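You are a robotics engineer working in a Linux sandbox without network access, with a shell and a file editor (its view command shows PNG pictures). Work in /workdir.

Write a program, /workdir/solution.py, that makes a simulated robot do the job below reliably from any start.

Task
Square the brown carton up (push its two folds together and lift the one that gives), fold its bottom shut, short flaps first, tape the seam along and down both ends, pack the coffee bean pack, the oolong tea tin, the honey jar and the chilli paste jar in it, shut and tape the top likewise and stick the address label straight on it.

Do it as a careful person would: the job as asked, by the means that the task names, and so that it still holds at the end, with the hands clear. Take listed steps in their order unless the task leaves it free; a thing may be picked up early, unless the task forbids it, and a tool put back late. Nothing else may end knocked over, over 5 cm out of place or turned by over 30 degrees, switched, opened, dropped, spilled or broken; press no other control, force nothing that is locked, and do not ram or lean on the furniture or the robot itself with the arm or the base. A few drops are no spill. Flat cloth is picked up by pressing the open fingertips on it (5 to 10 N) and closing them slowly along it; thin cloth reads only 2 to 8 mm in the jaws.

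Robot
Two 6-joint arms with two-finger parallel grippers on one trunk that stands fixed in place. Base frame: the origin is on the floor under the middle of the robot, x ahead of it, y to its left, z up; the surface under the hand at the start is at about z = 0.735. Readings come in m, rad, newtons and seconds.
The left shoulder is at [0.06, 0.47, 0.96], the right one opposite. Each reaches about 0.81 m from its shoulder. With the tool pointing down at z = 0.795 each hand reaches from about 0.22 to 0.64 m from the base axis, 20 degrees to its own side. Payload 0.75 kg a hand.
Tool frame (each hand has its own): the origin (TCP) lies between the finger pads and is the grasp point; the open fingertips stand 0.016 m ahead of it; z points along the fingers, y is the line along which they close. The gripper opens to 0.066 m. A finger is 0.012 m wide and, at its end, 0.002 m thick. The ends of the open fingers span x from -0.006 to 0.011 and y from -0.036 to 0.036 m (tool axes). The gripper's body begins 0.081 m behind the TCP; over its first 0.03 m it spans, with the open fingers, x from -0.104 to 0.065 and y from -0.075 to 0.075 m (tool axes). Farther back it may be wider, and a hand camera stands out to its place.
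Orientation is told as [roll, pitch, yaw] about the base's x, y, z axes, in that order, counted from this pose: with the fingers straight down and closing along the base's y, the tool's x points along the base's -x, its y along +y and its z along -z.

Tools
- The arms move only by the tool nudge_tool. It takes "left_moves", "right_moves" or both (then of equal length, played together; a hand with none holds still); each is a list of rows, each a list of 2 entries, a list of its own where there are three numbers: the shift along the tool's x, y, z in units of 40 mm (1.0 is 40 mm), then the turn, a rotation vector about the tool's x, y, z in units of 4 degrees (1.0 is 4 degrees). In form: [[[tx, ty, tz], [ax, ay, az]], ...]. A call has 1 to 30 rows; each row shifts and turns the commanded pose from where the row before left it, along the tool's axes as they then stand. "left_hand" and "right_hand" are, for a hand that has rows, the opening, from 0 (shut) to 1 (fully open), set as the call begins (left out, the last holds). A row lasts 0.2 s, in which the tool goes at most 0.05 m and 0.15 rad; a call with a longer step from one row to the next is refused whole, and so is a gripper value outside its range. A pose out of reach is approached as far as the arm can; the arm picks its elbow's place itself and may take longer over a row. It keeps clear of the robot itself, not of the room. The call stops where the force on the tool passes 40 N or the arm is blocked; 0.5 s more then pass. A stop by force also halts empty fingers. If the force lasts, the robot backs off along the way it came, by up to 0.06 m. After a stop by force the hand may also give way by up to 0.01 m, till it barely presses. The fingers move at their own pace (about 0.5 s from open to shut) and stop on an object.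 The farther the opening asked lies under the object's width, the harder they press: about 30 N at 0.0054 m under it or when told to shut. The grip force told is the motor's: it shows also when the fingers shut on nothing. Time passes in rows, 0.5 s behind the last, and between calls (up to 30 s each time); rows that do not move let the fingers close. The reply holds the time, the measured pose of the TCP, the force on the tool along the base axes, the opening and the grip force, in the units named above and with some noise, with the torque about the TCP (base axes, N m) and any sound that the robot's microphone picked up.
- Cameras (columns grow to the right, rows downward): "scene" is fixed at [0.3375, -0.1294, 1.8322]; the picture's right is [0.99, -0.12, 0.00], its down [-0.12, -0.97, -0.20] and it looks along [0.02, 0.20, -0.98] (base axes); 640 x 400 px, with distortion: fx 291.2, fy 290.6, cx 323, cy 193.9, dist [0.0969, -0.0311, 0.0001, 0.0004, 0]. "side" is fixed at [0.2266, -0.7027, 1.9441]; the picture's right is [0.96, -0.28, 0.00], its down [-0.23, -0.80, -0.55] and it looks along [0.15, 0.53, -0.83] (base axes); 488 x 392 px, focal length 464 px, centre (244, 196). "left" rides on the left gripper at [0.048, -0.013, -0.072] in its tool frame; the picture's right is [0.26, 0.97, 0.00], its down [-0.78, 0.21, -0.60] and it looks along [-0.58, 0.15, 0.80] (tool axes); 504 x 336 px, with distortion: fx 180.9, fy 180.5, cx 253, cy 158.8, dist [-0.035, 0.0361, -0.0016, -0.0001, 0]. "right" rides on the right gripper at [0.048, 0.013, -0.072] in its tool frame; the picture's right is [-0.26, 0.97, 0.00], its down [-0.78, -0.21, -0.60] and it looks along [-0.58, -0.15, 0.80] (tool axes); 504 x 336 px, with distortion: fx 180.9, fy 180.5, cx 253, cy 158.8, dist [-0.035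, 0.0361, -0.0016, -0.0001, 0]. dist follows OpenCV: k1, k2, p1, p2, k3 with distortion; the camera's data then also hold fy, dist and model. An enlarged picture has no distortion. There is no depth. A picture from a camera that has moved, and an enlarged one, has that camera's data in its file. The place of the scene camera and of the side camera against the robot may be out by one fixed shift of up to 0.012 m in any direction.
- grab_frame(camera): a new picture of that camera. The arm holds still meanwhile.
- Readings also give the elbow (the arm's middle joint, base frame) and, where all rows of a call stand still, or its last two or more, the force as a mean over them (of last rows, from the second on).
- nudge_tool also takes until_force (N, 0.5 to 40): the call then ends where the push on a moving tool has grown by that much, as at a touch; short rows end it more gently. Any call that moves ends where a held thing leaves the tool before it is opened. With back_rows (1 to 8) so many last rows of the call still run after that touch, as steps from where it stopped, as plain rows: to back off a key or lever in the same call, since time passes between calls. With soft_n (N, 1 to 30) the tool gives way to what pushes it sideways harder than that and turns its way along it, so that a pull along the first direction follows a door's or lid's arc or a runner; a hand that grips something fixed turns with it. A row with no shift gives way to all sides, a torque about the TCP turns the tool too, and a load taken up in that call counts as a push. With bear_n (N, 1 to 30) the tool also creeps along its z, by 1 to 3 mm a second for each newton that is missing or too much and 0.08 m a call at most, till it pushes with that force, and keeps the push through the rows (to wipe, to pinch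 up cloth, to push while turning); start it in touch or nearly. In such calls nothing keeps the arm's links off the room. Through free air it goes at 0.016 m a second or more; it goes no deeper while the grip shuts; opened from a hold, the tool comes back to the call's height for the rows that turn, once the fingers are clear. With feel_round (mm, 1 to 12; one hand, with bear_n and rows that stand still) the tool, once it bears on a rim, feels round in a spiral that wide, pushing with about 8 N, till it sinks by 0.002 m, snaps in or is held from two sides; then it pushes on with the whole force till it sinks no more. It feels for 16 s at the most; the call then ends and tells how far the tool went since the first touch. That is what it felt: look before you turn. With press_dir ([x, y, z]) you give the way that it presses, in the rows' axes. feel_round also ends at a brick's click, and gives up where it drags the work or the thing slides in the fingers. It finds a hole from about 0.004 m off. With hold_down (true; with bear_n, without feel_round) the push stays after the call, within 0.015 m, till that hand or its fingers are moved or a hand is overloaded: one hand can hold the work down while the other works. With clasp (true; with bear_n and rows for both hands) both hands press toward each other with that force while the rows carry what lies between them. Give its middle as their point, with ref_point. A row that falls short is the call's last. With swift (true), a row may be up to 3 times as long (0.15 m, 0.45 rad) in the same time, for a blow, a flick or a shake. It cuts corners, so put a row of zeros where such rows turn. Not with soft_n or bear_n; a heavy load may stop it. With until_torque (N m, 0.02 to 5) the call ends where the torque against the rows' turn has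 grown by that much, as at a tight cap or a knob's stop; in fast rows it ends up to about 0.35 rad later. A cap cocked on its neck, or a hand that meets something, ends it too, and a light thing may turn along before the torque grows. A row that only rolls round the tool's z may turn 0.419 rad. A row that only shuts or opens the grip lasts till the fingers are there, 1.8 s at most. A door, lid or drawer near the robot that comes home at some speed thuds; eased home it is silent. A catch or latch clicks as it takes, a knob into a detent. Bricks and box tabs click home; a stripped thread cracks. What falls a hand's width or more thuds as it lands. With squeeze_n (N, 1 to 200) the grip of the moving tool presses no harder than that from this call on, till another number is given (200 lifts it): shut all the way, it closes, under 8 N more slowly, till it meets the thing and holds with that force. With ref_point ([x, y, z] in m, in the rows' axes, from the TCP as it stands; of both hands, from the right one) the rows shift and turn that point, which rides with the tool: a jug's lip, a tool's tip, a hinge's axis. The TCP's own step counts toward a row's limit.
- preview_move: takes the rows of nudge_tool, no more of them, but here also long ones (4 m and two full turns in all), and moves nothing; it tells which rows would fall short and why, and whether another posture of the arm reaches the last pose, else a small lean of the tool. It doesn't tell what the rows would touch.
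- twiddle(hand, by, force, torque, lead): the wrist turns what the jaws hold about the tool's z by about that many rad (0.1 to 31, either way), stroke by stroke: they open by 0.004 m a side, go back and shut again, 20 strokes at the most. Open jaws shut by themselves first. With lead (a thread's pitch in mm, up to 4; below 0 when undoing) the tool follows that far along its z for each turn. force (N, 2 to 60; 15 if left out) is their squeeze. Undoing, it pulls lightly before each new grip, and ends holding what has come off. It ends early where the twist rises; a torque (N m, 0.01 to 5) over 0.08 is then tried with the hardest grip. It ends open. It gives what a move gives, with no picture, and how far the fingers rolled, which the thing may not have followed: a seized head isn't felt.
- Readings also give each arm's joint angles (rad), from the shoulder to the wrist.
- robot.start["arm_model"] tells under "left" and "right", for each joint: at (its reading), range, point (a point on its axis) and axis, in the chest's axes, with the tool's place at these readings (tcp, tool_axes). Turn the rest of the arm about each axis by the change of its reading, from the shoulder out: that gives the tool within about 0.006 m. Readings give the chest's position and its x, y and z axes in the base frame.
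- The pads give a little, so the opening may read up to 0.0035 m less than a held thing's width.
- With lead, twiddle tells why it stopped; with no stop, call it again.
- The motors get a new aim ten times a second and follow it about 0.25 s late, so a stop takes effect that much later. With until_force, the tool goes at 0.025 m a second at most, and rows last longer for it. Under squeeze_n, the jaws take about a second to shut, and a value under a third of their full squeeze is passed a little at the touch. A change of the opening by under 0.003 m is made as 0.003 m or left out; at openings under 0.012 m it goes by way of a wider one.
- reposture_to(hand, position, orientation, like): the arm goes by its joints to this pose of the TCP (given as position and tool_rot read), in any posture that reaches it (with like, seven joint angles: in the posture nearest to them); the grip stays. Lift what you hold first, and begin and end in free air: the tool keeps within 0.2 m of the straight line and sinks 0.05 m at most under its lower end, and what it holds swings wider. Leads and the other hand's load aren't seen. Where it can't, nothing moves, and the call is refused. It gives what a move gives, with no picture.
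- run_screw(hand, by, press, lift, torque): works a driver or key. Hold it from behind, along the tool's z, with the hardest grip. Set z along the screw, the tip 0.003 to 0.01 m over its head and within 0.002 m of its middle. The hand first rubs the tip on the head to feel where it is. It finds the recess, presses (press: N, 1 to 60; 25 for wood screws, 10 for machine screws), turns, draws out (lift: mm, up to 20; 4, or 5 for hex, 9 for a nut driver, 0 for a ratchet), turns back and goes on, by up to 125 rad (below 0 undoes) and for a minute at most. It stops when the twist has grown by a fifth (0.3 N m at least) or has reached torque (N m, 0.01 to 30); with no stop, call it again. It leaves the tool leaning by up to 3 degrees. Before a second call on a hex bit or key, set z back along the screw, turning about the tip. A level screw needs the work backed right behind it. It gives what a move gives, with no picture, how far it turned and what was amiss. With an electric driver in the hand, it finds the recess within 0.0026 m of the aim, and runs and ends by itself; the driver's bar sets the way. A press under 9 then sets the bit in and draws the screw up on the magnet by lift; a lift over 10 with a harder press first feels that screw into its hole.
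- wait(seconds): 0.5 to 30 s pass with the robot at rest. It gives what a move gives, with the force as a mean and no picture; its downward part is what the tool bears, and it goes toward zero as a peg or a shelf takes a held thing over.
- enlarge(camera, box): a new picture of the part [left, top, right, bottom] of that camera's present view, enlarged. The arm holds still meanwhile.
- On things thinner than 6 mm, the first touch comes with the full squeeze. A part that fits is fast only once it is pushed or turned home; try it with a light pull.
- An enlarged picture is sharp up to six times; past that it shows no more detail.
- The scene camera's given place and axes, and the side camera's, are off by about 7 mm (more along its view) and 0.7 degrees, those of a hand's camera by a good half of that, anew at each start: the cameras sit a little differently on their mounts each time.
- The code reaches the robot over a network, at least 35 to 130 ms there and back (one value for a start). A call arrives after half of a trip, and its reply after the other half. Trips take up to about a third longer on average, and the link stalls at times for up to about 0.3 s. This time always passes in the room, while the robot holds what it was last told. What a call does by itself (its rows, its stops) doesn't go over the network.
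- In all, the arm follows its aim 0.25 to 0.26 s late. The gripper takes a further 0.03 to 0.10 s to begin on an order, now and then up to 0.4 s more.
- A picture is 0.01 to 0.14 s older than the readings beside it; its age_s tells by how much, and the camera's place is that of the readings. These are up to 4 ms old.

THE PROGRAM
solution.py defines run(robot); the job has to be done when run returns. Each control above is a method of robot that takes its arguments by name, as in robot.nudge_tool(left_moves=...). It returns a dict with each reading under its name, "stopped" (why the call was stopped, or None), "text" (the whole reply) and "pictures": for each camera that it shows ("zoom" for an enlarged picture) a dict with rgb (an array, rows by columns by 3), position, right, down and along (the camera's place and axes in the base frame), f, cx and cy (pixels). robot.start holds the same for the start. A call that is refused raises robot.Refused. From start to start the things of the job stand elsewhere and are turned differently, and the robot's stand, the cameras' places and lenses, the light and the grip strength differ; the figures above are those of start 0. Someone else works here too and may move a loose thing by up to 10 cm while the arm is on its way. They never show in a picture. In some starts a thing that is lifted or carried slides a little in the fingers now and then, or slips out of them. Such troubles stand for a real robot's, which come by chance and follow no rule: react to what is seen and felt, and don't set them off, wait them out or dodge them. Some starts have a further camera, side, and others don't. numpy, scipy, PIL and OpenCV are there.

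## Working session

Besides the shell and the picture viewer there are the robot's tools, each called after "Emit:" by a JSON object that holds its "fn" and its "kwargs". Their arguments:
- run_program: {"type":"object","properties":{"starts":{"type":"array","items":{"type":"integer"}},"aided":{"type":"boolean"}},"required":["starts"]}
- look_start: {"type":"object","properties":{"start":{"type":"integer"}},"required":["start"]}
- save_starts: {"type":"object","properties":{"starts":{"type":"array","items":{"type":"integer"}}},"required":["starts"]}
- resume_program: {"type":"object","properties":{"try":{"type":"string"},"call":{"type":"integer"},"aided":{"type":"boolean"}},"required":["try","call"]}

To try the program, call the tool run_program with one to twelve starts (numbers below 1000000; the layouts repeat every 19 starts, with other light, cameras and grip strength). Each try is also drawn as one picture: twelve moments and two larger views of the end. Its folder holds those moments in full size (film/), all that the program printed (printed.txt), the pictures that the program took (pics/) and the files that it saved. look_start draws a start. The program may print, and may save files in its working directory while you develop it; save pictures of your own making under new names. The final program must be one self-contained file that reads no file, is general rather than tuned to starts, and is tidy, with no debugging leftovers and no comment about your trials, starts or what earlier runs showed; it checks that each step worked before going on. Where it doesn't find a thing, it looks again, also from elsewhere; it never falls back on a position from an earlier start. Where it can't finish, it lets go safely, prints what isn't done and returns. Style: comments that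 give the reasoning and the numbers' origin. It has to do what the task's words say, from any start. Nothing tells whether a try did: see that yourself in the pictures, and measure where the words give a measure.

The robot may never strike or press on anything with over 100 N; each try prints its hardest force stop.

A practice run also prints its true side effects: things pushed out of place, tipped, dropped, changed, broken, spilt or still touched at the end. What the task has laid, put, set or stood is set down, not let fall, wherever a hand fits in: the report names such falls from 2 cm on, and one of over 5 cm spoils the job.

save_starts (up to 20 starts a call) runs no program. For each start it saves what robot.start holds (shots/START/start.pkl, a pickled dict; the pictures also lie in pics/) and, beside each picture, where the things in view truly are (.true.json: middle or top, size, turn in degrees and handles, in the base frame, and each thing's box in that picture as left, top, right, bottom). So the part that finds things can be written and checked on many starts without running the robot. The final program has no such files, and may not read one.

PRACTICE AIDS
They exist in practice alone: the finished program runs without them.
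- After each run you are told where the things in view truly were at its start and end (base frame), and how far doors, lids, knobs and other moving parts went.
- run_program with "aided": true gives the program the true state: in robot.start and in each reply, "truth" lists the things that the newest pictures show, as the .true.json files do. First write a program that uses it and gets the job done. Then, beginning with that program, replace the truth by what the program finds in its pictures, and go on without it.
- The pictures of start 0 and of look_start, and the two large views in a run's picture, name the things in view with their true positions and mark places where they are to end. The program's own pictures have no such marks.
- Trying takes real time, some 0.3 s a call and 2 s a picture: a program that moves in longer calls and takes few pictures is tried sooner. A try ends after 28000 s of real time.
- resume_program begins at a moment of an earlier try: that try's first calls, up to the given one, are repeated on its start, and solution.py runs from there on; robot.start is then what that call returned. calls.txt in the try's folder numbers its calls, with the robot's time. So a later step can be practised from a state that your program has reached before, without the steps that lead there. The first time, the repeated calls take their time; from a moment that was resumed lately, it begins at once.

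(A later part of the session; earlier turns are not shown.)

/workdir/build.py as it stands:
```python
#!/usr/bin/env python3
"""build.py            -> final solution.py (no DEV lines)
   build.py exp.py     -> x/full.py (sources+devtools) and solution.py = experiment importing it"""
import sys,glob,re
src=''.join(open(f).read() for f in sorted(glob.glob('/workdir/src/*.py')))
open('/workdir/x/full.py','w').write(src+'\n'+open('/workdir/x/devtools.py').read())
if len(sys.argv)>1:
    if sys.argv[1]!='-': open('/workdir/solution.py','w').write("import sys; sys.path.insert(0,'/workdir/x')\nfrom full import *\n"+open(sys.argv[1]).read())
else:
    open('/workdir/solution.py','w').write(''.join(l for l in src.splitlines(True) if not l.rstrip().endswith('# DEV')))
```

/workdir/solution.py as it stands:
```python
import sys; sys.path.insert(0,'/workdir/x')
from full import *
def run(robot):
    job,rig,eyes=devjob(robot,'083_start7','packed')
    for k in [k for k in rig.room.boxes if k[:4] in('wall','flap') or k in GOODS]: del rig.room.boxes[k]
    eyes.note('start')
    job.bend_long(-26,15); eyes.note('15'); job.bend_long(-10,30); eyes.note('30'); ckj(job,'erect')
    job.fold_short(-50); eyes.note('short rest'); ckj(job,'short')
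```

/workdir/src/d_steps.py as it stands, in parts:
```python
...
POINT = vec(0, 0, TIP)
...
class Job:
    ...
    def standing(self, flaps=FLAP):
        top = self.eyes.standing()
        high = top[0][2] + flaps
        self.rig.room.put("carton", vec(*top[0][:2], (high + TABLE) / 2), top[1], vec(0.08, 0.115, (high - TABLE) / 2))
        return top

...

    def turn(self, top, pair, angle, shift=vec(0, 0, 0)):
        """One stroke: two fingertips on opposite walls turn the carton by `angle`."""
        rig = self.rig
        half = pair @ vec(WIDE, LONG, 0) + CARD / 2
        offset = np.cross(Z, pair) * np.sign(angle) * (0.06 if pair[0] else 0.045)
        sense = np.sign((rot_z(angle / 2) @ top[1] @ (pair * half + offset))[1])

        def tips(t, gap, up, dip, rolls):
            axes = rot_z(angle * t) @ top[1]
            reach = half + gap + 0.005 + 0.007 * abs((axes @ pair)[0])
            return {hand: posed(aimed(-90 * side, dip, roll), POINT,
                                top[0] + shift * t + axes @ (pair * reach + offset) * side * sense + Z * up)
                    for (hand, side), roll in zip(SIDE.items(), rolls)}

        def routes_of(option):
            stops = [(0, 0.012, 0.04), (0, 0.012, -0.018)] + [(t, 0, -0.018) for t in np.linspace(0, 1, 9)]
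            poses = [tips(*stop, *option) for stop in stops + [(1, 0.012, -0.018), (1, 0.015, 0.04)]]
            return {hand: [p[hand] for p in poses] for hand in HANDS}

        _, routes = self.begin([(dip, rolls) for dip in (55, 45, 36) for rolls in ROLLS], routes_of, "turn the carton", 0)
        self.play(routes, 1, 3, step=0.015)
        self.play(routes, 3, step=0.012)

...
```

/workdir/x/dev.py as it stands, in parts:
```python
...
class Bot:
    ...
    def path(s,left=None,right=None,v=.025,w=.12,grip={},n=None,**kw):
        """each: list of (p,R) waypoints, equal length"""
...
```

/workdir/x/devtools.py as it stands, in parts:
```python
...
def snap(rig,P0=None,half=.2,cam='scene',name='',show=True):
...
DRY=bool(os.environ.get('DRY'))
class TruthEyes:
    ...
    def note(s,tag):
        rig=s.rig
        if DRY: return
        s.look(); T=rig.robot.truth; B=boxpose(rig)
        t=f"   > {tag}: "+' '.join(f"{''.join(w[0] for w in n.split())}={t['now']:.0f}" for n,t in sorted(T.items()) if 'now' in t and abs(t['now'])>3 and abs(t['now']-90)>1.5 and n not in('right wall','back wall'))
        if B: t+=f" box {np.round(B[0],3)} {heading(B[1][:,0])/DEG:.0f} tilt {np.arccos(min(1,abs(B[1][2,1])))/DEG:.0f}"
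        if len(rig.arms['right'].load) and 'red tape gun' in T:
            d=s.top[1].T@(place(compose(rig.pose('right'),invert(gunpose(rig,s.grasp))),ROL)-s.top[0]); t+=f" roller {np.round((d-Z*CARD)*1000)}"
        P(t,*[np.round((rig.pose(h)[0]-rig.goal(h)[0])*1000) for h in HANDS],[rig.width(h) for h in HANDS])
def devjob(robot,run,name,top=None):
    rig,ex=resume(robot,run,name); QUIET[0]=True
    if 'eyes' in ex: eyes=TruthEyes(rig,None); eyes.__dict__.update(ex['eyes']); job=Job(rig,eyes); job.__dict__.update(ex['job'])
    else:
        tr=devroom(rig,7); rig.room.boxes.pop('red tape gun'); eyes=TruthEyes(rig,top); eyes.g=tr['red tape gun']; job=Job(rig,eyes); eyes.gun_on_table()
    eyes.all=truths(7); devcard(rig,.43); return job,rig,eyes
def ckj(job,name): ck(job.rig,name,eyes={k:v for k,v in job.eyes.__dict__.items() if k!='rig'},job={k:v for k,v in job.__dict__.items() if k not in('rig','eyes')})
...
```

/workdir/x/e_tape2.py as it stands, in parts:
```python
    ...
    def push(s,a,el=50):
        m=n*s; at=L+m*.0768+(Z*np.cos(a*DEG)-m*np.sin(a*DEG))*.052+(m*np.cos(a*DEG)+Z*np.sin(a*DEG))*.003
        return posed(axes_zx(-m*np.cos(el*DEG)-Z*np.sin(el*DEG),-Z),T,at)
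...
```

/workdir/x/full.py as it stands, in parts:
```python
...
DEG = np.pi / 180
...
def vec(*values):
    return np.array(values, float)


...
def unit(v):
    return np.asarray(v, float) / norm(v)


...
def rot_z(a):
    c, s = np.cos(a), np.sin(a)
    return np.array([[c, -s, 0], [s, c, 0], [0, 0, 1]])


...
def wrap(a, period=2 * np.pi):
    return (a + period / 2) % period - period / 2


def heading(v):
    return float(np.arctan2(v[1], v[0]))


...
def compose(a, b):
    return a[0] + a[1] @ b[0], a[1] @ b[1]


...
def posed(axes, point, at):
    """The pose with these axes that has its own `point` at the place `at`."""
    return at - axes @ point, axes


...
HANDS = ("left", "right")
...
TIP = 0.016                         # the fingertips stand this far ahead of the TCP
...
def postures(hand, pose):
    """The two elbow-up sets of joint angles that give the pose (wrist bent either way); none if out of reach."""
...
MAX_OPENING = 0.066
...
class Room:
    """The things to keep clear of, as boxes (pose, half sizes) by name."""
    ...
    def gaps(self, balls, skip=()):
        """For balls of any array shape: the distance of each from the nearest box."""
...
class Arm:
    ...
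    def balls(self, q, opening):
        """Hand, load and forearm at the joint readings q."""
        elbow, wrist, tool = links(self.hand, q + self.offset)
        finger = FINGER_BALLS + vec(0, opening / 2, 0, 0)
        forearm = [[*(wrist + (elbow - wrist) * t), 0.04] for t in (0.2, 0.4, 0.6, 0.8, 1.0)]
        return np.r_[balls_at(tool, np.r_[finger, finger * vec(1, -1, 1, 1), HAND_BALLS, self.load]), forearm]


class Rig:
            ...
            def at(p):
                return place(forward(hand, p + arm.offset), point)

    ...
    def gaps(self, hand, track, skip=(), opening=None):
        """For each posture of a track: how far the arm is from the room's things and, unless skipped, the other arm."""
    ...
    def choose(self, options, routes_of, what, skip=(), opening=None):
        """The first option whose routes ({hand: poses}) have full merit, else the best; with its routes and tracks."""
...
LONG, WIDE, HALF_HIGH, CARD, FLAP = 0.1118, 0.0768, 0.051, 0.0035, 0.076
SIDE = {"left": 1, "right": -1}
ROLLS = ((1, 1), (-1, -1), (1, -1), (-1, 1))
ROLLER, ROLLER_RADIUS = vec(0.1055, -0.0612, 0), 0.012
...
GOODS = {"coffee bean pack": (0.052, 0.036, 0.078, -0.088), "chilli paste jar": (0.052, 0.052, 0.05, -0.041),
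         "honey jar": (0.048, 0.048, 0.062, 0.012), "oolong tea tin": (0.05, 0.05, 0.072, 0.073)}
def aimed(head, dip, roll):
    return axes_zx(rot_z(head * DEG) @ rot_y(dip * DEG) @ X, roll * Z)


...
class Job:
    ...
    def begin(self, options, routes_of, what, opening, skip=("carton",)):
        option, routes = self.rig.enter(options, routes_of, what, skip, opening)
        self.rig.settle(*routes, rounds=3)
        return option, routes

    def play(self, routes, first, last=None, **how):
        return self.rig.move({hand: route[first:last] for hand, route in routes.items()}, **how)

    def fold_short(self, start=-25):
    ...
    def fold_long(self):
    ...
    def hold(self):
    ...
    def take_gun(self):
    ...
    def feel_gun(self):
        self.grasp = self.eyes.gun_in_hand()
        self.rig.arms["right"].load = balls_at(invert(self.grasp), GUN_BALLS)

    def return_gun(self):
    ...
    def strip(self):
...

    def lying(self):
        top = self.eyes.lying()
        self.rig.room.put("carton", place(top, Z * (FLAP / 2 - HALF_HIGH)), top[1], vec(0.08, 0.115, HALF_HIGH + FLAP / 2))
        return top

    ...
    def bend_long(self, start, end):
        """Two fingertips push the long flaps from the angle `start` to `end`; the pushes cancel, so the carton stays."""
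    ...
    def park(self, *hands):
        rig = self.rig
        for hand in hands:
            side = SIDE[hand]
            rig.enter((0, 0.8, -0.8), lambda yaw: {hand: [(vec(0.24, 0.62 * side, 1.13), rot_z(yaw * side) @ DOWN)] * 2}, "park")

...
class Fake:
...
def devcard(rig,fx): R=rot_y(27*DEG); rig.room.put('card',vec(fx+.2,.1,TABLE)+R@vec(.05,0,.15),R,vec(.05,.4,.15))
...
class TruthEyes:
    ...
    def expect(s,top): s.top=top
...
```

View /workdir/v/m.png

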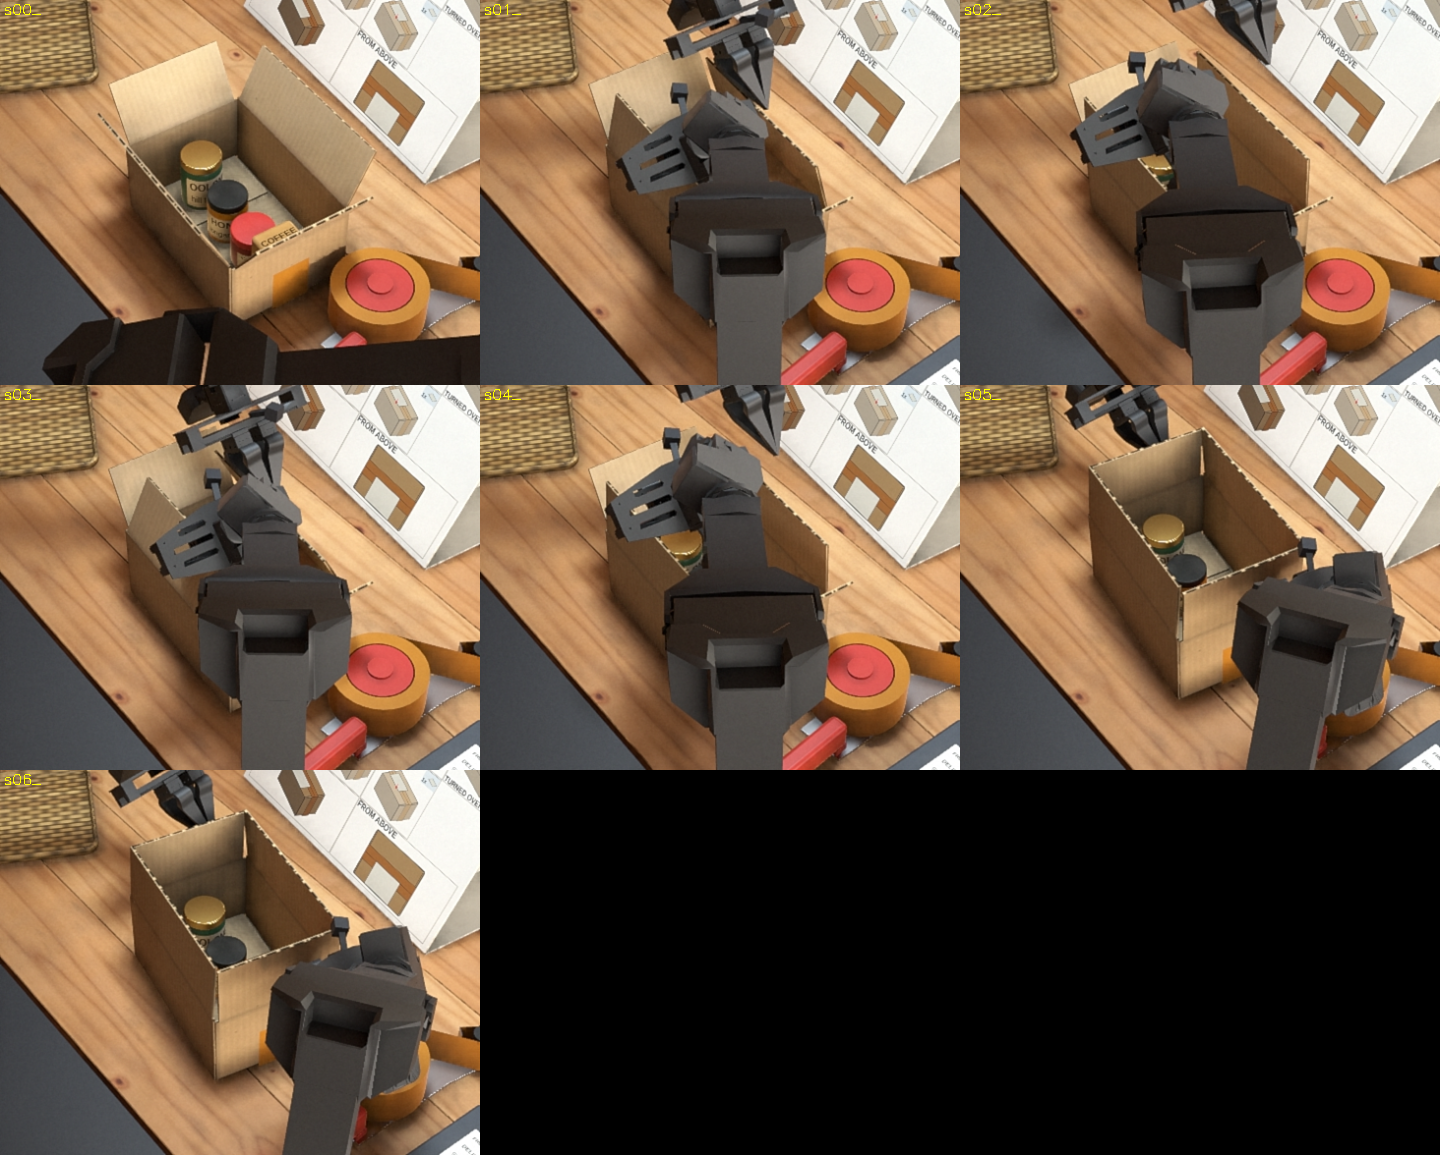

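```bash
cd /workdir; sed -i "s/ and abs(t\['now'\])>3 and abs/ and abs(t['now'])>.9 and abs/" x/devtools.py
cat > e1.py <<'E'
def run(robot):
    job,rig,eyes=devjob(robot,'083_start7','packed')
    for k in [k for k in rig.room.boxes if k[:4] in('wall','flap') or k in GOODS]: del rig.room.boxes[k]
    job.bend_long(-26,9); eyes.note('9')
    job.fold_short(-50); eyes.note('short rest'); ckj(job,'short')
    job.fold_long(); eyes.note('long rest'); ckj(job,'long')
    job.hold(); eyes.note('held'); job.take_gun(); ckj(job,'gun')
    job.strip(); eyes.note('strip'); job.return_gun(); ckj(job,'strip1')
E
./build.py e1.py; ./dry 7; grep CHOICE /tmp/dry/log.txt
```

```text
                             ~~~~~~~~~~~^^^^^^^^^^^^^^^^^^^^^^^^^^^^^^^^^^^^^^^^^
  File "/workdir/x/full.py", line 462, in choose
    raise Trouble(f"there is no room or reach to {what}")
full.Trouble: there is no room or reach to tape the wall
   CHOICE bend the long flaps 1.0 (50, (1, 1))
   CHOICE fold the short flaps 1.0 (1, 1)
   CHOICE take the far flap 1.0 (1, 1)
   CHOICE fold the near flap 0.98 (-40, -1)
   CHOICE fold the far flap 1.0 (110, -1)
   CHOICE hold the flaps 1.0 (55, 1)
   CHOICE take the gun 1.0 0
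   CHOICE tape the wall 0.0 None
```

```bash
cd /workdir; WHY=1 ./dry 7 1; grep -A12 "take the gun" /tmp/dry/log.txt | cut -c1-220
```

```text
full.Trouble: there is no room or reach to tape the wall
   CHOICE take the gun 1.0 0
CK gun 444
   TOP [0.4088 0.0147 0.8384] -3.9
     why right -1.35 slack 0.33 [ 0.74  0.37  2.73 -2.72  1.38 -2.18] {'platform': 0.006, 'label feeder': -0.016}
     why right -0.59 slack 0.39 [ 0.87 -0.04  2.63 -2.39  0.96 -2.66] {'label feeder': -0.007}
     why right -1.31 slack 0.26 [ 0.7   0.51  2.73 -2.8   1.54 -2.02] {'platform': -0.013, 'label feeder': -0.016}
   CHOICE tape the wall 0.0 None
```

```bash
cd /workdir; cat > /tmp/t.py <<'E'
import sys; sys.path.insert(0,'/workdir/x')
import os; os.environ['DRY']='1'
from full import *
os.chdir('/tmp/dry')
f=Fake(7); job,rig,eyes=devjob(f,'083_start7','packed')
print({k:(np.round(v[0],3),np.round(v[2],3)) for k,v in rig.room.boxes.items()})
top=eyes.top
job.feel_gun()
wall = -(LONG + CARD / 2 + ROLLER_RADIUS)
def gun(s, z, lean):
    u = -Z * np.cos(lean * DEG) - Y * np.sin(lean * DEG)
    return compose(top, compose(posed(np.c_[u, np.cross(u, X), -X], ROLLER, vec(0, s, z + CARD)), job.grasp))
for lean in (-56,-45):
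    p=gun(wall-.025,-.035,lean); print(p)
    for q in postures('right',p):
        B=rig.arms['right'].balls(q-rig.arms['right'].offset,.02)
        g=rig.room.gaps(B,[k for k in rig.room.boxes if k!='label feeder']); i=np.argmin(g); print(q,i,len(B),B[i],g[i], B[20:33].round(3))
        break
E
python3 /tmp/t.py
```

```text
{'table': (array([0.6  , 0.   , 0.535]), array([0.8, 1.5, 0.2])), 'platform': (array([-0.08,  0.  ,  0.8 ]), array([0.25, 0.7 , 0.08])), 'mast': (array([-0.2,  0. ,  1.2]), array([0.1, 0.2, 0.5])), 'coffee bean pack': (array([ 0.403, -0.073,  0.782]), array([0.026, 0.018, 0.039])), 'oolong tea tin': (array([0.414, 0.088, 0.779]), array([0.025, 0.025, 0.036])), 'honey jar': (array([0.41 , 0.027, 0.774]), array([0.024, 0.024, 0.031])), 'chilli paste jar': (array([ 0.406, -0.026,  0.768]), array([0.026, 0.026, 0.025])), 'label feeder': (array([ 0.434, -0.354,  0.772]), array([0.06 , 0.059, 0.038])), 'flat produce tray': (array([0.394, 0.469, 0.742]), array([0.09 , 0.095, 0.007])), 'card': (array([0.743, 0.1  , 0.846]), array([0.05, 0.4 , 0.15])), 'gun': (array([ 0.43 , -0.188,  0.764]), array([0.155, 0.063, 0.029])), 'wall 0': (array([0.485, 0.009, 0.787]), array([0.002, 0.112, 0.051])), 'flap 0': (array([0.502, 0.008, 0.873]), array([0.002, 0.112, 0.038])), 'wall 1': (array([0.332, 0.02 , 0.787]), array([0.002, 0.112, 0.051])), 'flap 1': (array([0.316, 0.021, 0.873]), array([0.002, 0.112, 0.038])), 'wall 2': (array([0.417, 0.126, 0.782]), array([0.077, 0.002, 0.051])), 'flap 2': (array([0.418, 0.146, 0.866]), array([0.077, 0.002, 0.038])), 'wall 3': (array([ 0.401, -0.097,  0.782]), array([0.077, 0.002, 0.051])), 'flap 3': (array([ 0.4  , -0.117,  0.866]), array([0.077, 0.002, 0.038]))}
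(array([ 0.3829, -0.3025,  0.8775]), array([[-0.3208,  0.0385,  0.9464],
       [ 0.7926,  0.5579,  0.246 ],
       [-0.5185,  0.829 , -0.2095]]))
[ 0.7247  0.364   2.7255 -2.6655  1.3134 -2.1541] 23 38 [ 0.3882 -0.2833  0.81    0.027 ] -0.016239089816192764 [[ 0.392 -0.235  0.8    0.027]
 [ 0.39  -0.252  0.789  0.027]
 [ 0.389 -0.272  0.793  0.027]
 [ 0.388 -0.283  0.81   0.027]
 [ 0.389 -0.279  0.83   0.027]
 [ 0.39  -0.262  0.842  0.027]
 [ 0.391 -0.242  0.838  0.027]
 [ 0.392 -0.23   0.82   0.027]
 [ 0.385 -0.333  0.898  0.022]
 [ 0.383 -0.362  0.918  0.022]
 [ 0.381 -0.387  0.935  0.022]
 [ 0.395 -0.179  0.805  0.025]
 [ 0.398 -0.143  0.805  0.022]]
(array([ 0.3841, -0.286 ,  0.9082]), array([[-0.3286,  0.0487,  0.9432],
       [ 0.6799,  0.7054,  0.2004],
       [-0.6556,  0.7071, -0.2649]]))
[ 0.816   0.1572  2.6748 -2.4573  1.0545 -2.5195] 22 38 [ 0.389  -0.2721  0.8191  0.027 ] -0.0030523579209595017 [[ 0.392 -0.234  0.819  0.027]
 [ 0.39  -0.253  0.811  0.027]
 [ 0.389 -0.272  0.819  0.027]
 [ 0.388 -0.28   0.838  0.027]
 [ 0.389 -0.272  0.857  0.027]
 [ 0.39  -0.253  0.865  0.027]
 [ 0.392 -0.234  0.857  0.027]
 [ 0.392 -0.226  0.838  0.027]
 [ 0.386 -0.312  0.934  0.022]
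 [ 0.385 -0.337  0.959  0.022]
 [ 0.383 -0.358  0.98   0.022]
 [ 0.395 -0.179  0.813  0.025]
 [ 0.398 -0.144  0.806  0.022]]
```

```bash
cd /workdir; python3 - <<'E'
s=open('src/d_steps.py').read()
new='''    def shove(self, top, shift, angle):
        """Two open grippers straddle opposite corners of the carton, which cages it, and slide and turn it."""
        def hands(t, gap, up, diagonal, dip, rolls):
            frame = top[0] + shift * t, rot_z(angle * t) @ top[1]
            sense = np.sign((rot_z(angle / 2) @ top[1] @ vec(diagonal * WIDE, LONG, 0))[1])
            out = {}
            for (hand, side), roll in zip(SIDE.items(), rolls):
                way = vec(diagonal, 1, 0) * side * sense
                corner = way * (vec(WIDE, LONG, 0) + CARD / 2)
                axes = aimed(heading(-way) / DEG, dip, roll)
                out[hand] = compose(frame, posed(axes, vec(0.0025 + 0.0085 * roll, 0, TIP),
                                                 corner + unit(way) * (gap - MAX_OPENING / 2) + Z * up))
            return out

        def routes_of(option):
            stops = [(0, 0.03, 0.03), (0, 0.02, -0.022)] + [(t, 0, -0.022) for t in np.linspace(0, 1, 9)]
            poses = [hands(*stop, *option) for stop in stops + [(1, 0.02, -0.022), (1, 0.03, 0.03)]]
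            return {hand: [p[hand] for p in poses] for hand in HANDS}

        options = [(diagonal, dip, rolls) for dip in (60, 72, 48) for diagonal in (1, -1) for rolls in ROLLS]
        _, routes = self.begin(options, routes_of, "move the carton", MAX_OPENING)
        self.play(routes, 1, 3, step=0.012)
        self.play(routes, 3, step=0.012)

    def lying(self):'''
s=s.replace("    def lying(self):",new,1); open('src/d_steps.py','w').write(s)
E
./build.py -; cat > /tmp/t.py <<'E'
import sys; sys.path.insert(0,'/workdir/x')
import os; os.environ['DRY']='1'
from full import *
import full
os.chdir('/tmp/dry')
f=Fake(7); job,rig,eyes=devjob(f,'083_start7','packed')
rig.room=Room(); devcard(rig,.47)
class Done(Exception): pass
def enter(options,routes_of,what,skip,opening):
    res=[]
    full.log_choice=lambda w,b: res.append((round(b[0],2),b[1] and b[1][0]))
    try: rig.choose(options,routes_of,what,skip,opening)
    except Trouble: pass
    raise Done(res)
rig.enter=enter
for z in (.912,.838):
  for x,y in ((.40,0),(.44,0),(.40,.14),(.44,.14)):
    out=[]
    for h,a,sh in ((0,90,(0,0)),(90,90,(0,0)),(0,-90,(0,0)),(-90,-90,(0,0)),(0,0,(.1,0)),(0,0,(0,.1)),(0,0,(0,-.1)),(0,0,(-.08,0))):
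        try: job.shove((vec(x+sh[0],y+sh[1],z),rot_z(h*DEG)),-vec(*sh,0),a*DEG)
        except Done as e: out.append(e.args[0][0][0])
    print(z,x,y,out,flush=True)
E
time python3 /tmp/t.py
```

```text
0.912 0.4 0 [0.0, 0.0, 0.0, 0.0, 0.0, 1.0, 1.0, 1.0]
0.912 0.44 0 [0.0, 0.0, 0.0, 0.0, 0.0, 0.0, 0.0, 0.0]
0.912 0.4 0.14 [0.0, 0.0, 0.0, 0.0, 0.0, 1.0, 1.0, 1.0]
0.912 0.44 0.14 [0.0, 0.0, 0.0, 0.0, 0.0, 0.78, 0.0, 1.0]
0.838 0.4 0 [0.0, 0.0, 0.0, 0.0, 0.0, 1.0, 1.0, np.float64(0.18)]
0.838 0.44 0 [0.0, 0.0, 0.0, 0.0, 0.0, 0.0, 0.0, 0.0]
0.838 0.4 0.14 [0.0, 0.0, 0.0, 0.0, 0.27, 1.0, 1.0, np.float64(0.18)]
0.838 0.44 0.14 [0.0, 0.0, 0.0, 0.0, 0.0, 0.99, 1.0, 1.0]
real	0m7.562s
user	0m7.689s
sys	0m0.048s
```

```bash
cd /workdir; python3 - <<'E'
s=open('src/d_steps.py').read()
a=s.index("    def turn(self, top, pair"); b=s.index("    def lying(self):")
new='''    def push(self, top, touches, angle, shift=vec(0, 0, 0), opening=0):
        """Two fingertips on the walls, each at (wall's normal, place along it), slide the carton and turn it by angle."""
        touches = sorted(touches, key=lambda t: -(rot_z(angle / 2) @ top[1] @ (t[0] * vec(WIDE, LONG, 0) + t[1]))[1])

        def tips(t, gap, up, dip, rolls):
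            axes = rot_z(angle * t) @ top[1]
            swivel = heading(axes[:, 0]) / DEG if opening else 0
            return {hand: posed(aimed(swivel - 90 * side, dip, roll), POINT, top[0] + shift * t + Z * up + axes @ (
                        along + out * (vec(WIDE, LONG, 0) + CARD / 2 + gap + 0.005 + 0.007 * abs((axes @ out)[0]))))
                    for (hand, side), roll, (out, along) in zip(SIDE.items(), rolls, touches)}

        def routes_of(option):
            stops = [(0, 0.012, 0.04), (0, 0.012, -0.018)] + [(t, 0, -0.018) for t in np.linspace(0, 1, 9)]
            poses = [tips(*stop, *option) for stop in stops + [(1, 0.012, -0.018), (1, 0.015, 0.04)]]
            return {hand: [p[hand] for p in poses] for hand in HANDS}

        _, routes = self.begin([(dip, rolls) for dip in (55, 45, 36, 28) for rolls in ROLLS], routes_of, "move the carton", opening)
        self.play(routes, 1, 3, step=0.015)
        self.play(routes, 3, step=0.012)

    def turn(self, top, out, angle):
        along = np.cross(Z, out) * np.sign(angle) * (0.06 if out[0] else 0.045)
        self.push(top, [(out, -along), (-out, along)], angle)

    def shove(self, to):
        for _ in range(4):
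            top = self.standing(self.flaps)
            off, askew = (to[0] - top[0]) * vec(1, 1, 0), heading(to[1][:, 0]) - heading(top[1][:, 0])
            if abs(askew) > 25 * DEG:
                self.turn(top, Y, askew)
            elif abs(off[1]) > 0.015 or abs(askew) > 6 * DEG:
                self.push(top, [(Y, 0 * X), (-Y, 0 * X)], askew, off * Y, MAX_OPENING)
            elif abs(off[0]) > 0.015:
                out = -np.sign(off[0]) * X
                self.push(top, [(out, Y * 0.08), (out, -Y * 0.08)], askew, off * X)
            else:
                return top
        return self.standing(self.flaps)

'''
print(s[a:b][:1400])
s=s[:a]+new+s[b:]; open('src/d_steps.py','w').write(s)
E
grep -n "turn(" runs/074_start7/*.py runs/075_start7/*.py 2>/dev/null | head
```

```text
    def turn(self, top, pair, angle, shift=vec(0, 0, 0)):
        """One stroke: two fingertips on opposite walls turn the carton by `angle`."""
        rig = self.rig
        half = pair @ vec(WIDE, LONG, 0) + CARD / 2
        offset = np.cross(Z, pair) * np.sign(angle) * (0.06 if pair[0] else 0.045)
        sense = np.sign((rot_z(angle / 2) @ top[1] @ (pair * half + offset))[1])

        def tips(t, gap, up, dip, rolls):
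            axes = rot_z(angle * t) @ top[1]
            reach = half + gap + 0.005 + 0.007 * abs((axes @ pair)[0])
            return {hand: posed(aimed(-90 * side, dip, roll), POINT,
                                top[0] + shift * t + axes @ (pair * reach + offset) * side * sense + Z * up)
                    for (hand, side), roll in zip(SIDE.items(), rolls)}

        def routes_of(option):
            stops = [(0, 0.012, 0.04), (0, 0.012, -0.018)] + [(t, 0, -0.018) for t in np.linspace(0, 1, 9)]
            poses = [tips(*stop, *option) for stop in stops + [(1, 0.012, -0.018), (1, 0.015, 0.04)]]
            return {hand: [p[hand] for p in poses] for hand in HANDS}

        _, routes = self.begin([(dip, rolls) for dip in (55, 45, 36) for rolls in ROLLS], routes_of, "turn the carton", 0)
        self.play(routes, 1, 3, step=0.015)
        self.play(routes, 3, step=0.012)

    def shove(self, top, shift, angle):
        """Two open grippers straddle opposit
runs/074_start7/solution.py:6:    top=job.standing(CARD); job.turn(top,X,100*DEG,(vec(.41,.02,0)-top[0])*vec(1,1,0)); eyes.note('turn1')
runs/074_start7/solution.py:9:    top=job.standing(CARD); job.turn(top,Y,wrap(np.pi-heading(top[1][:,0])),(vec(.41,.02,0)-top[0])*vec(1,1,0)); eyes.top=(eyes.top[0],np.eye(3)); eyes.note('turn2'); ckj(job,'turned')
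```

```bash
cd /workdir; python3 - <<'E'
s=open('src/d_steps.py').read()
s=s.replace('''    def turn(self, top, out, angle):
        along = np.cross(Z, out) * np.sign(angle) * (0.06 if out[0] else 0.045)
        self.push(top, [(out, -along), (-out, along)], angle)
''','''    def turn(self, top, out, angle, shift):
        along = np.cross(Z, out) * np.sign(angle) * (0.06 if out[0] else 0.045)
        self.push(top, [(out, along), (-out, -along)], angle, shift)

    def turn_round(self, to):
        top = self.standing(CARD)
        self.turn(top, X, 100 * DEG - heading(top[1][:, 0]), (to[0] - top[0]) * (X + Y))
        self.eyes.expect((vec(*to[0][:2], top[0][2]), rot_z(100 * DEG)))
        top = self.standing(CARD)
        self.turn(top, Y, wrap(np.pi + heading(to[1][:, 0]) - heading(top[1][:, 0])), (to[0] - top[0]) * (X + Y))
        self.eyes.expect((vec(*to[0][:2], top[0][2]), to[1]))
''').replace("self.turn(top, Y, askew)","self.turn(top, Y, askew, off)").replace("def shove(self, to):","def shove(self, to, flaps):").replace("self.standing(self.flaps)","self.standing(flaps)")
open('src/d_steps.py','w').write(s)
E
./build.py -; cat > /tmp/t.py <<'E'
import sys; sys.path.insert(0,'/workdir/x')
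import os; os.environ['DRY']='1'
from full import *
import full
os.chdir('/tmp/dry')
f=Fake(7); job,rig,eyes=devjob(f,'083_start7','packed')
rig.room=Room(); devcard(rig,.47)
class Done(Exception): pass
def enter(options,routes_of,what,skip,opening):
    res=[]
    full.log_choice=lambda w,b: res.append((round(float(b[0]),2),b[1] and b[1][0]))
    try: rig.choose(options,routes_of,what,skip,opening)
    except Trouble: pass
    raise Done(res)
rig.enter=enter
def T(f):
    try: f()
    except Done as e: return e.args[0][0][0]
for z in (.912,.838):
  for x,y in ((.40,0),(.44,0),(.40,.14),(.44,.14)):
    out=[]; at=lambda dx,dy,h=0:(vec(x+dx,y+dy,z),rot_z(h*DEG))
    out.append(T(lambda:job.turn(at(0,0),X,100*DEG,0*X))); out.append(T(lambda:job.turn(at(0,0,100),Y,80*DEG,0*X)))
    for dx,dy in((.1,0),(.05,0),(-.08,0),(0,.1),(0,-.1),(.07,.07)):
        eyes.top=at(dx,dy); out.append(T(lambda:job.shove(at(0,0),CARD)))
    print(z,x,y,out,flush=True)
E
time python3 /tmp/t.py
```

```text
0.912 0.4 0 [1.0, 1.0, 0.92, 1.0, 1.0, 1.0, 1.0, 1.0]
0.912 0.44 0 [1.0, 1.0, 0.0, 1.0, 1.0, 1.0, 1.0, 1.0]
0.912 0.4 0.14 [1.0, 1.0, 0.0, 0.0, 1.0, 1.0, 1.0, 1.0]
0.912 0.44 0.14 [1.0, 1.0, 0.0, 0.0, 1.0, 1.0, 1.0, 0.79]
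0.838 0.4 0 [1.0, 1.0, 0.42, 1.0, 0.0, 1.0, 1.0, 1.0]
0.838 0.44 0 [1.0, 1.0, 0.0, 0.65, 1.0, 1.0, 1.0, 1.0]
0.838 0.4 0.14 [1.0, 1.0, 0.0, 0.0, 0.0, 1.0, 1.0, 0.88]
0.838 0.44 0.14 [0.5, 1.0, 0.0, 0.0, 1.0, 0.87, 1.0, 0.2]
real	0m4.130s
user	0m4.149s
sys	0m0.103s
```

```bash
cd /workdir; cat > e1.py <<'E'
def run(robot):
    job,rig,eyes=devjob(robot,'083_start7','packed')
    for k in [k for k in rig.room.boxes if k[:4] in('wall','flap') or k in GOODS]: del rig.room.boxes[k]
    job.bend_long(-26,9); eyes.note('9')
    job.fold_short(-50); eyes.note('short rest'); ckj(job,'short')
    job.fold_long(); eyes.note('long rest'); ckj(job,'long')
    to=vec(.43,.055,.838),np.eye(3)
    if DRY: eyes.top=to
    job.shove(to,.05); eyes.note('shoved'); ckj(job,'shoved')
    job.hold(); eyes.note('held'); job.take_gun(); ckj(job,'gun')
    job.strip(); eyes.note('strip'); job.return_gun(); ckj(job,'strip1')
    job.turn_round(to); eyes.note('turned'); job.shove(to,CARD); ckj(job,'turned')
    job.hold(); eyes.note('held'); job.take_gun(); job.strip(); eyes.note('strip'); job.return_gun(); job.park(*HANDS); eyes.note('end'); snap(rig,eyes.top[0],.15,show=False); ckj(job,'taped')
E
./build.py e1.py; ./dry 7; grep CHOICE /tmp/dry/log.txt
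```

```text
dry ok, rows 1039
   CHOICE bend the long flaps 1.0 (50, (1, 1))
   CHOICE fold the short flaps 1.0 (1, 1)
   CHOICE take the far flap 1.0 (1, 1)
   CHOICE fold the near flap 0.98 (-40, -1)
   CHOICE fold the far flap 1.0 (110, -1)
   CHOICE hold the flaps 1.0 (55, 1)
   CHOICE take the gun 1.0 0
   CHOICE tape the wall 1.0 -56
   CHOICE tape the top 1.0 -5
   CHOICE put the gun back 1.0 0
   CHOICE move the carton 1.0 (55, (1, 1))
   CHOICE move the carton 1.0 (55, (1, 1))
   CHOICE hold the flaps 1.0 (55, 1)
   CHOICE take the gun 1.0 0
   CHOICE tape the wall 1.0 -56
   CHOICE tape the top 1.0 -5
   CHOICE put the gun back 1.0 0
   CHOICE park 1.0 0
   CHOICE park 1.0 0
```

Emit:
{"fn": "resume_program", "kwargs": {"try": "083_start7", "call": 398, "aided": true}}

```text
start 7: the program ran to its end; ended at 991 s after 223 calls; force stops 0; side effects: none; picture: runs/085_start7/film.png
truly, at the start (base frame, m): brown carton middle [0.361, 0.13, 0.737], turned -91.0 degrees; coffee bean pack middle [0.369, 0.528, 0.779], turned -28.0 degrees; brown carton inside top [0.316, 0.131, 0.813], turned -91.0 degrees; oolong tea tin middle [0.449, 0.486, 0.776], turned -28.0 degrees; honey jar middle [0.327, 0.449, 0.771], turned -28.0 degrees; chilli paste jar middle [0.406, 0.406, 0.765], turned -28.0 degrees; address label middle [0.394, -0.356, 0.81], turned -90.0 degrees; label feeder middle [0.42, -0.356, 0.772], turned -90.0 degrees; red tape gun middle [0.419, -0.195, 0.764], turned 4.0 degrees; flat produce tray middle [0.388, 0.467, 0.742], turned -28.0 degrees; brown carton left bottom flap middle [0.276, 0.166, 0.743], turned to 0.0 degrees (shut 90.0, open 0.0); brown carton left wall middle [0.361, 0.165, 0.743], turned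 to 2.0 degrees (shut 90.0, open 0.0); brown carton front bottom flap middle [0.272, 0.131, 0.737], turned to 0.0 degrees (shut 90.0, open 0.0)
truly, at the end (base frame, m): brown carton middle [0.494, 0.052, 0.787], turned -90.0 degrees; honey jar middle [0.42, 0.039, 0.769], turned 151.0 degrees; chilli paste jar middle [0.422, 0.094, 0.767], turned -180.0 degrees; address label middle [0.394, -0.356, 0.81], turned -90.0 degrees; flat produce tray middle [0.388, 0.467, 0.742], turned -28.0 degrees
truly, parts that move: brown carton left bottom flap turns from 90 (shut) to 0 (open) degrees: 0 at the start, 0 to 89.8 on the way, 89.7 at the end; brown carton left wall turns from 90 (shut) to 0 (open) degrees: 2 at the start, 2 to 90.5 on the way, 88.9 at the end; brown carton front bottom flap turns from 90 (shut) to 0 (open) degrees: 0 at the start, 0 to 90.1 on the way, 90 at the end; brown carton back top flap turns from 90 (shut) to 0 (open) degrees: -26 at the start, -26 to 90.3 on the way, 90.3 at the end; brown carton back wall turns from 90 (shut) to 0 (open) degrees: 89.5 at the start, 89.5 to 91.1 on the way, 91.1 at the end; brown carton right top flap turns from 90 (shut) to 0 (open) degrees: -32.3 at the start, -32.3 to 90 on the way, 90 at the end; brown carton right wall turns from 90 (shut) to 0 (open) degrees: 90.5 at the start, 88.9 to 90.5 on the way, 88.9 at the end; brown carton left top flap turns from 90 (shut) to 0 (open) degrees: -32.5 at the start, -32.5 to 95.1 on the way, 90 at the end
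```

```bash
cd /workdir; N=100 G='>|!!|GUNAT|#' C=170 ./L 6 320
```

```text
/workdir/runs/085_start7
   > bent: btf=11 ftf=8 ltf=-32 rtf=-32 box [0.409 0.015 0.787] 86 tilt 0 [-1.  1.  5.] [-2.  3.  4.] [0.0, 0.0]
   > 9: btf=-2 ftf=-4 ltf=-32 rtf=-32 box [0.409 0.015 0.787] 86 tilt 0 [0. 2. 1.] [ 0.  2. -0.] [0.0, 0.0]
   > short: btf=-2 ftf=-4 ltf=95 box [0.409 0.015 0.787] 86 tilt 0 [-1. -1.  6.] [-1.  1.  2.] [0.0, 0.0]
   > short rest: btf=-2 ftf=-4 ltf=47 rtf=44 box [0.409 0.015 0.787] 86 tilt 0 [-0.  1.  2.] [-0.  0. -4.] [0.0, 0.0]
   > forked: btf=-2 ftf=-4 ltf=82 rtf=88 box [0.409 0.015 0.787] 86 tilt 0 [ 0. -0.  2.] [1. 1. 3.] [0.0, 0.0248]
   > forty: btf=38 ftf=-4 ltf=85 rtf=88 box [0.407 0.015 0.787] 85 tilt 0 [-0. -1.  3.] [-1.  0.  2.] [0.0, 0.0026]
   > left off: btf=38 ftf=-4 ltf=85 rtf=87 box [0.407 0.015 0.787] 85 tilt 0 [-1. -2. -4.] [-2.  0.  2.] [0.0, 0.0026]
   > near 50: btf=39 ftf=43 ltf=87 rtf=86 box [0.408 0.015 0.787] 85 tilt 0 [-7. -3.  1.] [-1. -0.  1.] [0.0, 0.0026]
   > near shut: btf=39 box [0.408 0.015 0.787] 85 tilt 0 [-1. -6. 21.] [-1. -0.  1.] [0.0, 0.0026]
   > right out: btf=10 box [0.408 0.014 0.787] 86 tilt 0 [-1. -6. 21.] [-2. -1. -6.] [0.0, 0.0226]
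   > far shut:  box [0.408 0.014 0.787] 86 tilt 0 [-1. -7. 21.] [ 2.  2. 12.] [0.0, 0.0]
   > long rest: btf=44 ftf=52 ltf=88 rtf=87 box [0.408 0.014 0.787] 86 tilt 0 [ 2.  2. -5.] [ 0.  3. -0.] [0.0, 0.0]
   > shoved: btf=44 ftf=52 ltf=88 rtf=87 box [0.426 0.051 0.787] 89 tilt 0 [ 0. -1.  1.] [-0. -0. -1.] [0.0, 0.0]
   > held: btf=88 box [0.426 0.051 0.787] 89 tilt 0 [ 5. -2. 17.] [-0.  1.  3.] [0.0659, 0.0]
   GUNAT [0.4305, -0.1876, 0.764] 6.6 0
#513 t=808.2 r [ 0.422 -0.233  0.88 ] e[ 4 -9 -2] r[-1.2  0.2 -1.2] F[-2.5 -9.7 -0.4] w0.0218 27.8 q[ 0.68  0.34  2.52  0.22 -0.93  0.92]
   !! ['heard: rip']
   > on wall:  box [0.426 0.05  0.787] 89 tilt 0 roller [   6. -125.  -47.] [ 6. -2. 17.] [ 4. -9. -2.] [0.0659, 0.0218]
#515 t=810.4 r [ 0.422 -0.233  0.918] e[-1 -6 -7] r[-1.7  0.7 -0.2] F[-0.1 -4.8 -8.1] w0.0222 28.6 q[ 0.69  0.19  2.53  0.25 -0.78  0.86]
   !! ['heard: rip']
   > over top:  box [0.426 0.05  0.787] 89 tilt 0 roller [  -1. -104.   21.] [ 6. -2. 17.] [-0.  1. -2.] [0.0659, 0.0218]
#523 t=822.3 r [ 0.424 -0.105  1.017] e[ 1  0 14] r[ 1.6 -0.9 -0.2] F[-0.4 -0.5  4.9] w0.0218 28.8 q[ 1.09  0.21  1.74 -1.24  0.96  1.78]
   !! ['heard: rip']
#524 t=826.7 r [0.425 0.009 1.012] e[ 1  0 11] r[ 1.5 -0.8 -0.3] F[-1.  -5.2 -0.3] w0.0218 28.2 q[ 1.18  0.53  1.28 -1.16  1.06  1.74]
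   !! ['heard: rip, rip, rip, rip']
   > rolled:  box [0.426 0.05  0.787] 89 tilt 0 roller [-0. 34. 11.] [ 6. -2. 16.] [ 1. -0. 11.] [0.0659, 0.0218]
#526 t=830.5 r [ 0.424 -0.116  1.118] e[ 0 -1  1] r[ 0.  -0.  -0.1] F[ 2.4  5.1 -3.1] w0.0218 27.9 q[ 1.06  0.09  1.6  -1.05  1.03  1.52]
   !! ['heard: snap']
   > strip:  box [0.425 0.051 0.787] 89 tilt 0 roller [ 13. -96. 104.] [ 0. -0.  0.] [-0. -1.  0.] [0.0659, 0.0218]
   > gun down:  box [0.425 0.051 0.787] 89 tilt 0 roller [ 150. -271.  -82.] [ 2. -0.  6.] [2. 1. 4.] [0.0659, 0.0218]
   GUNAT [0.4275, -0.1866, 0.764] 6.6 0
   > turned:  box [0.461 0.052 0.787] -93 tilt 0 [ 1. -1.  1.] [-0. -0. -1.] [0.0, 0.0]
   > held:  box [0.428 0.051 0.787] -88 tilt 0 [ 1. -3. 17.] [2. 0. 5.] [0.0659, 0.0]
   GUNAT [0.4275, -0.1866, 0.764] 6.6 0
#591 t=933.8 r [ 0.437 -0.233  0.881] e[  5 -11  -3] r[-1.1 -0.2 -1.5] F[-2.3 -9.  -1.2] w0.0218 28.4 q[ 0.59  0.34  2.48  0.05 -0.86  0.98]
   !! ['heard: rip']
   > on wall:  box [0.429 0.051 0.787] -88 tilt 0 roller [  11. -126.  -45.] [ 1. -3. 16.] [  5. -11.  -3.] [0.0659, 0.0218]
#593 t=936.0 r [ 0.437 -0.233  0.919] e[ 2 -6 -6] r[-1.5  0.7 -0.7] F[-0.8 -5.1 -8.9] w0.0226 28.0 q[ 0.6   0.19  2.47  0.07 -0.69  0.95]
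   !! ['heard: rip']
   > over top:  box [0.429 0.051 0.787] -88 tilt 0 roller [  -3. -104.   20.] [ 1. -3. 16.] [-1.  1. -2.] [0.0659, 0.0218]
#601 t=947.2 r [ 0.434 -0.104  1.019] e[-1  3 14] r[ 1.7 -1.  -0.1] F[-0.4 -0.4  5.7] w0.0218 27.9 q[ 1.06  0.22  1.7  -1.17  0.93  1.68]
   !! ['heard: rip']
#602 t=951.6 r [0.43  0.009 1.013] e[-1  2 12] r[ 1.6 -0.8 -0.2] F[-2.6 -4.8  0.4] w0.0218 27.8 q[ 1.17  0.53  1.24 -1.08  1.05  1.66]
   !! ['heard: rip, rip, rip, rip']
   > rolled:  box [0.429 0.051 0.787] -88 tilt 0 roller [-5. 36. 10.] [ 1. -3. 16.] [-1.  2. 12.] [0.0659, 0.0218]
#604 t=955.4 r [ 0.434 -0.116  1.119] e[-1  4  1] r[ 0.3 -0.  -0.1] F[ 2.6  5.1 -3.2] w0.0218 28.3 q[ 1.03  0.12  1.53 -0.96  1.02  1.42]
   !! ['heard: snap']
   > strip:  box [0.427 0.053 0.787] -89 tilt 0 roller [  9. -89. 105.] [ 1.  2. -0.] [-1.  4.  0.] [0.0655, 0.0218]
   > gun down:  box [0.427 0.053 0.787] -89 tilt 0 roller [ 133. -278.  -79.] [3. 2. 5.] [3. 1. 5.] [0.0655, 0.0218]
   GUNAT [0.4245, -0.1867, 0.764] 6.6 0
   > end:  [ 1. -4.  6.] [1. 3. 6.] [0.0655, 0.0448]
```

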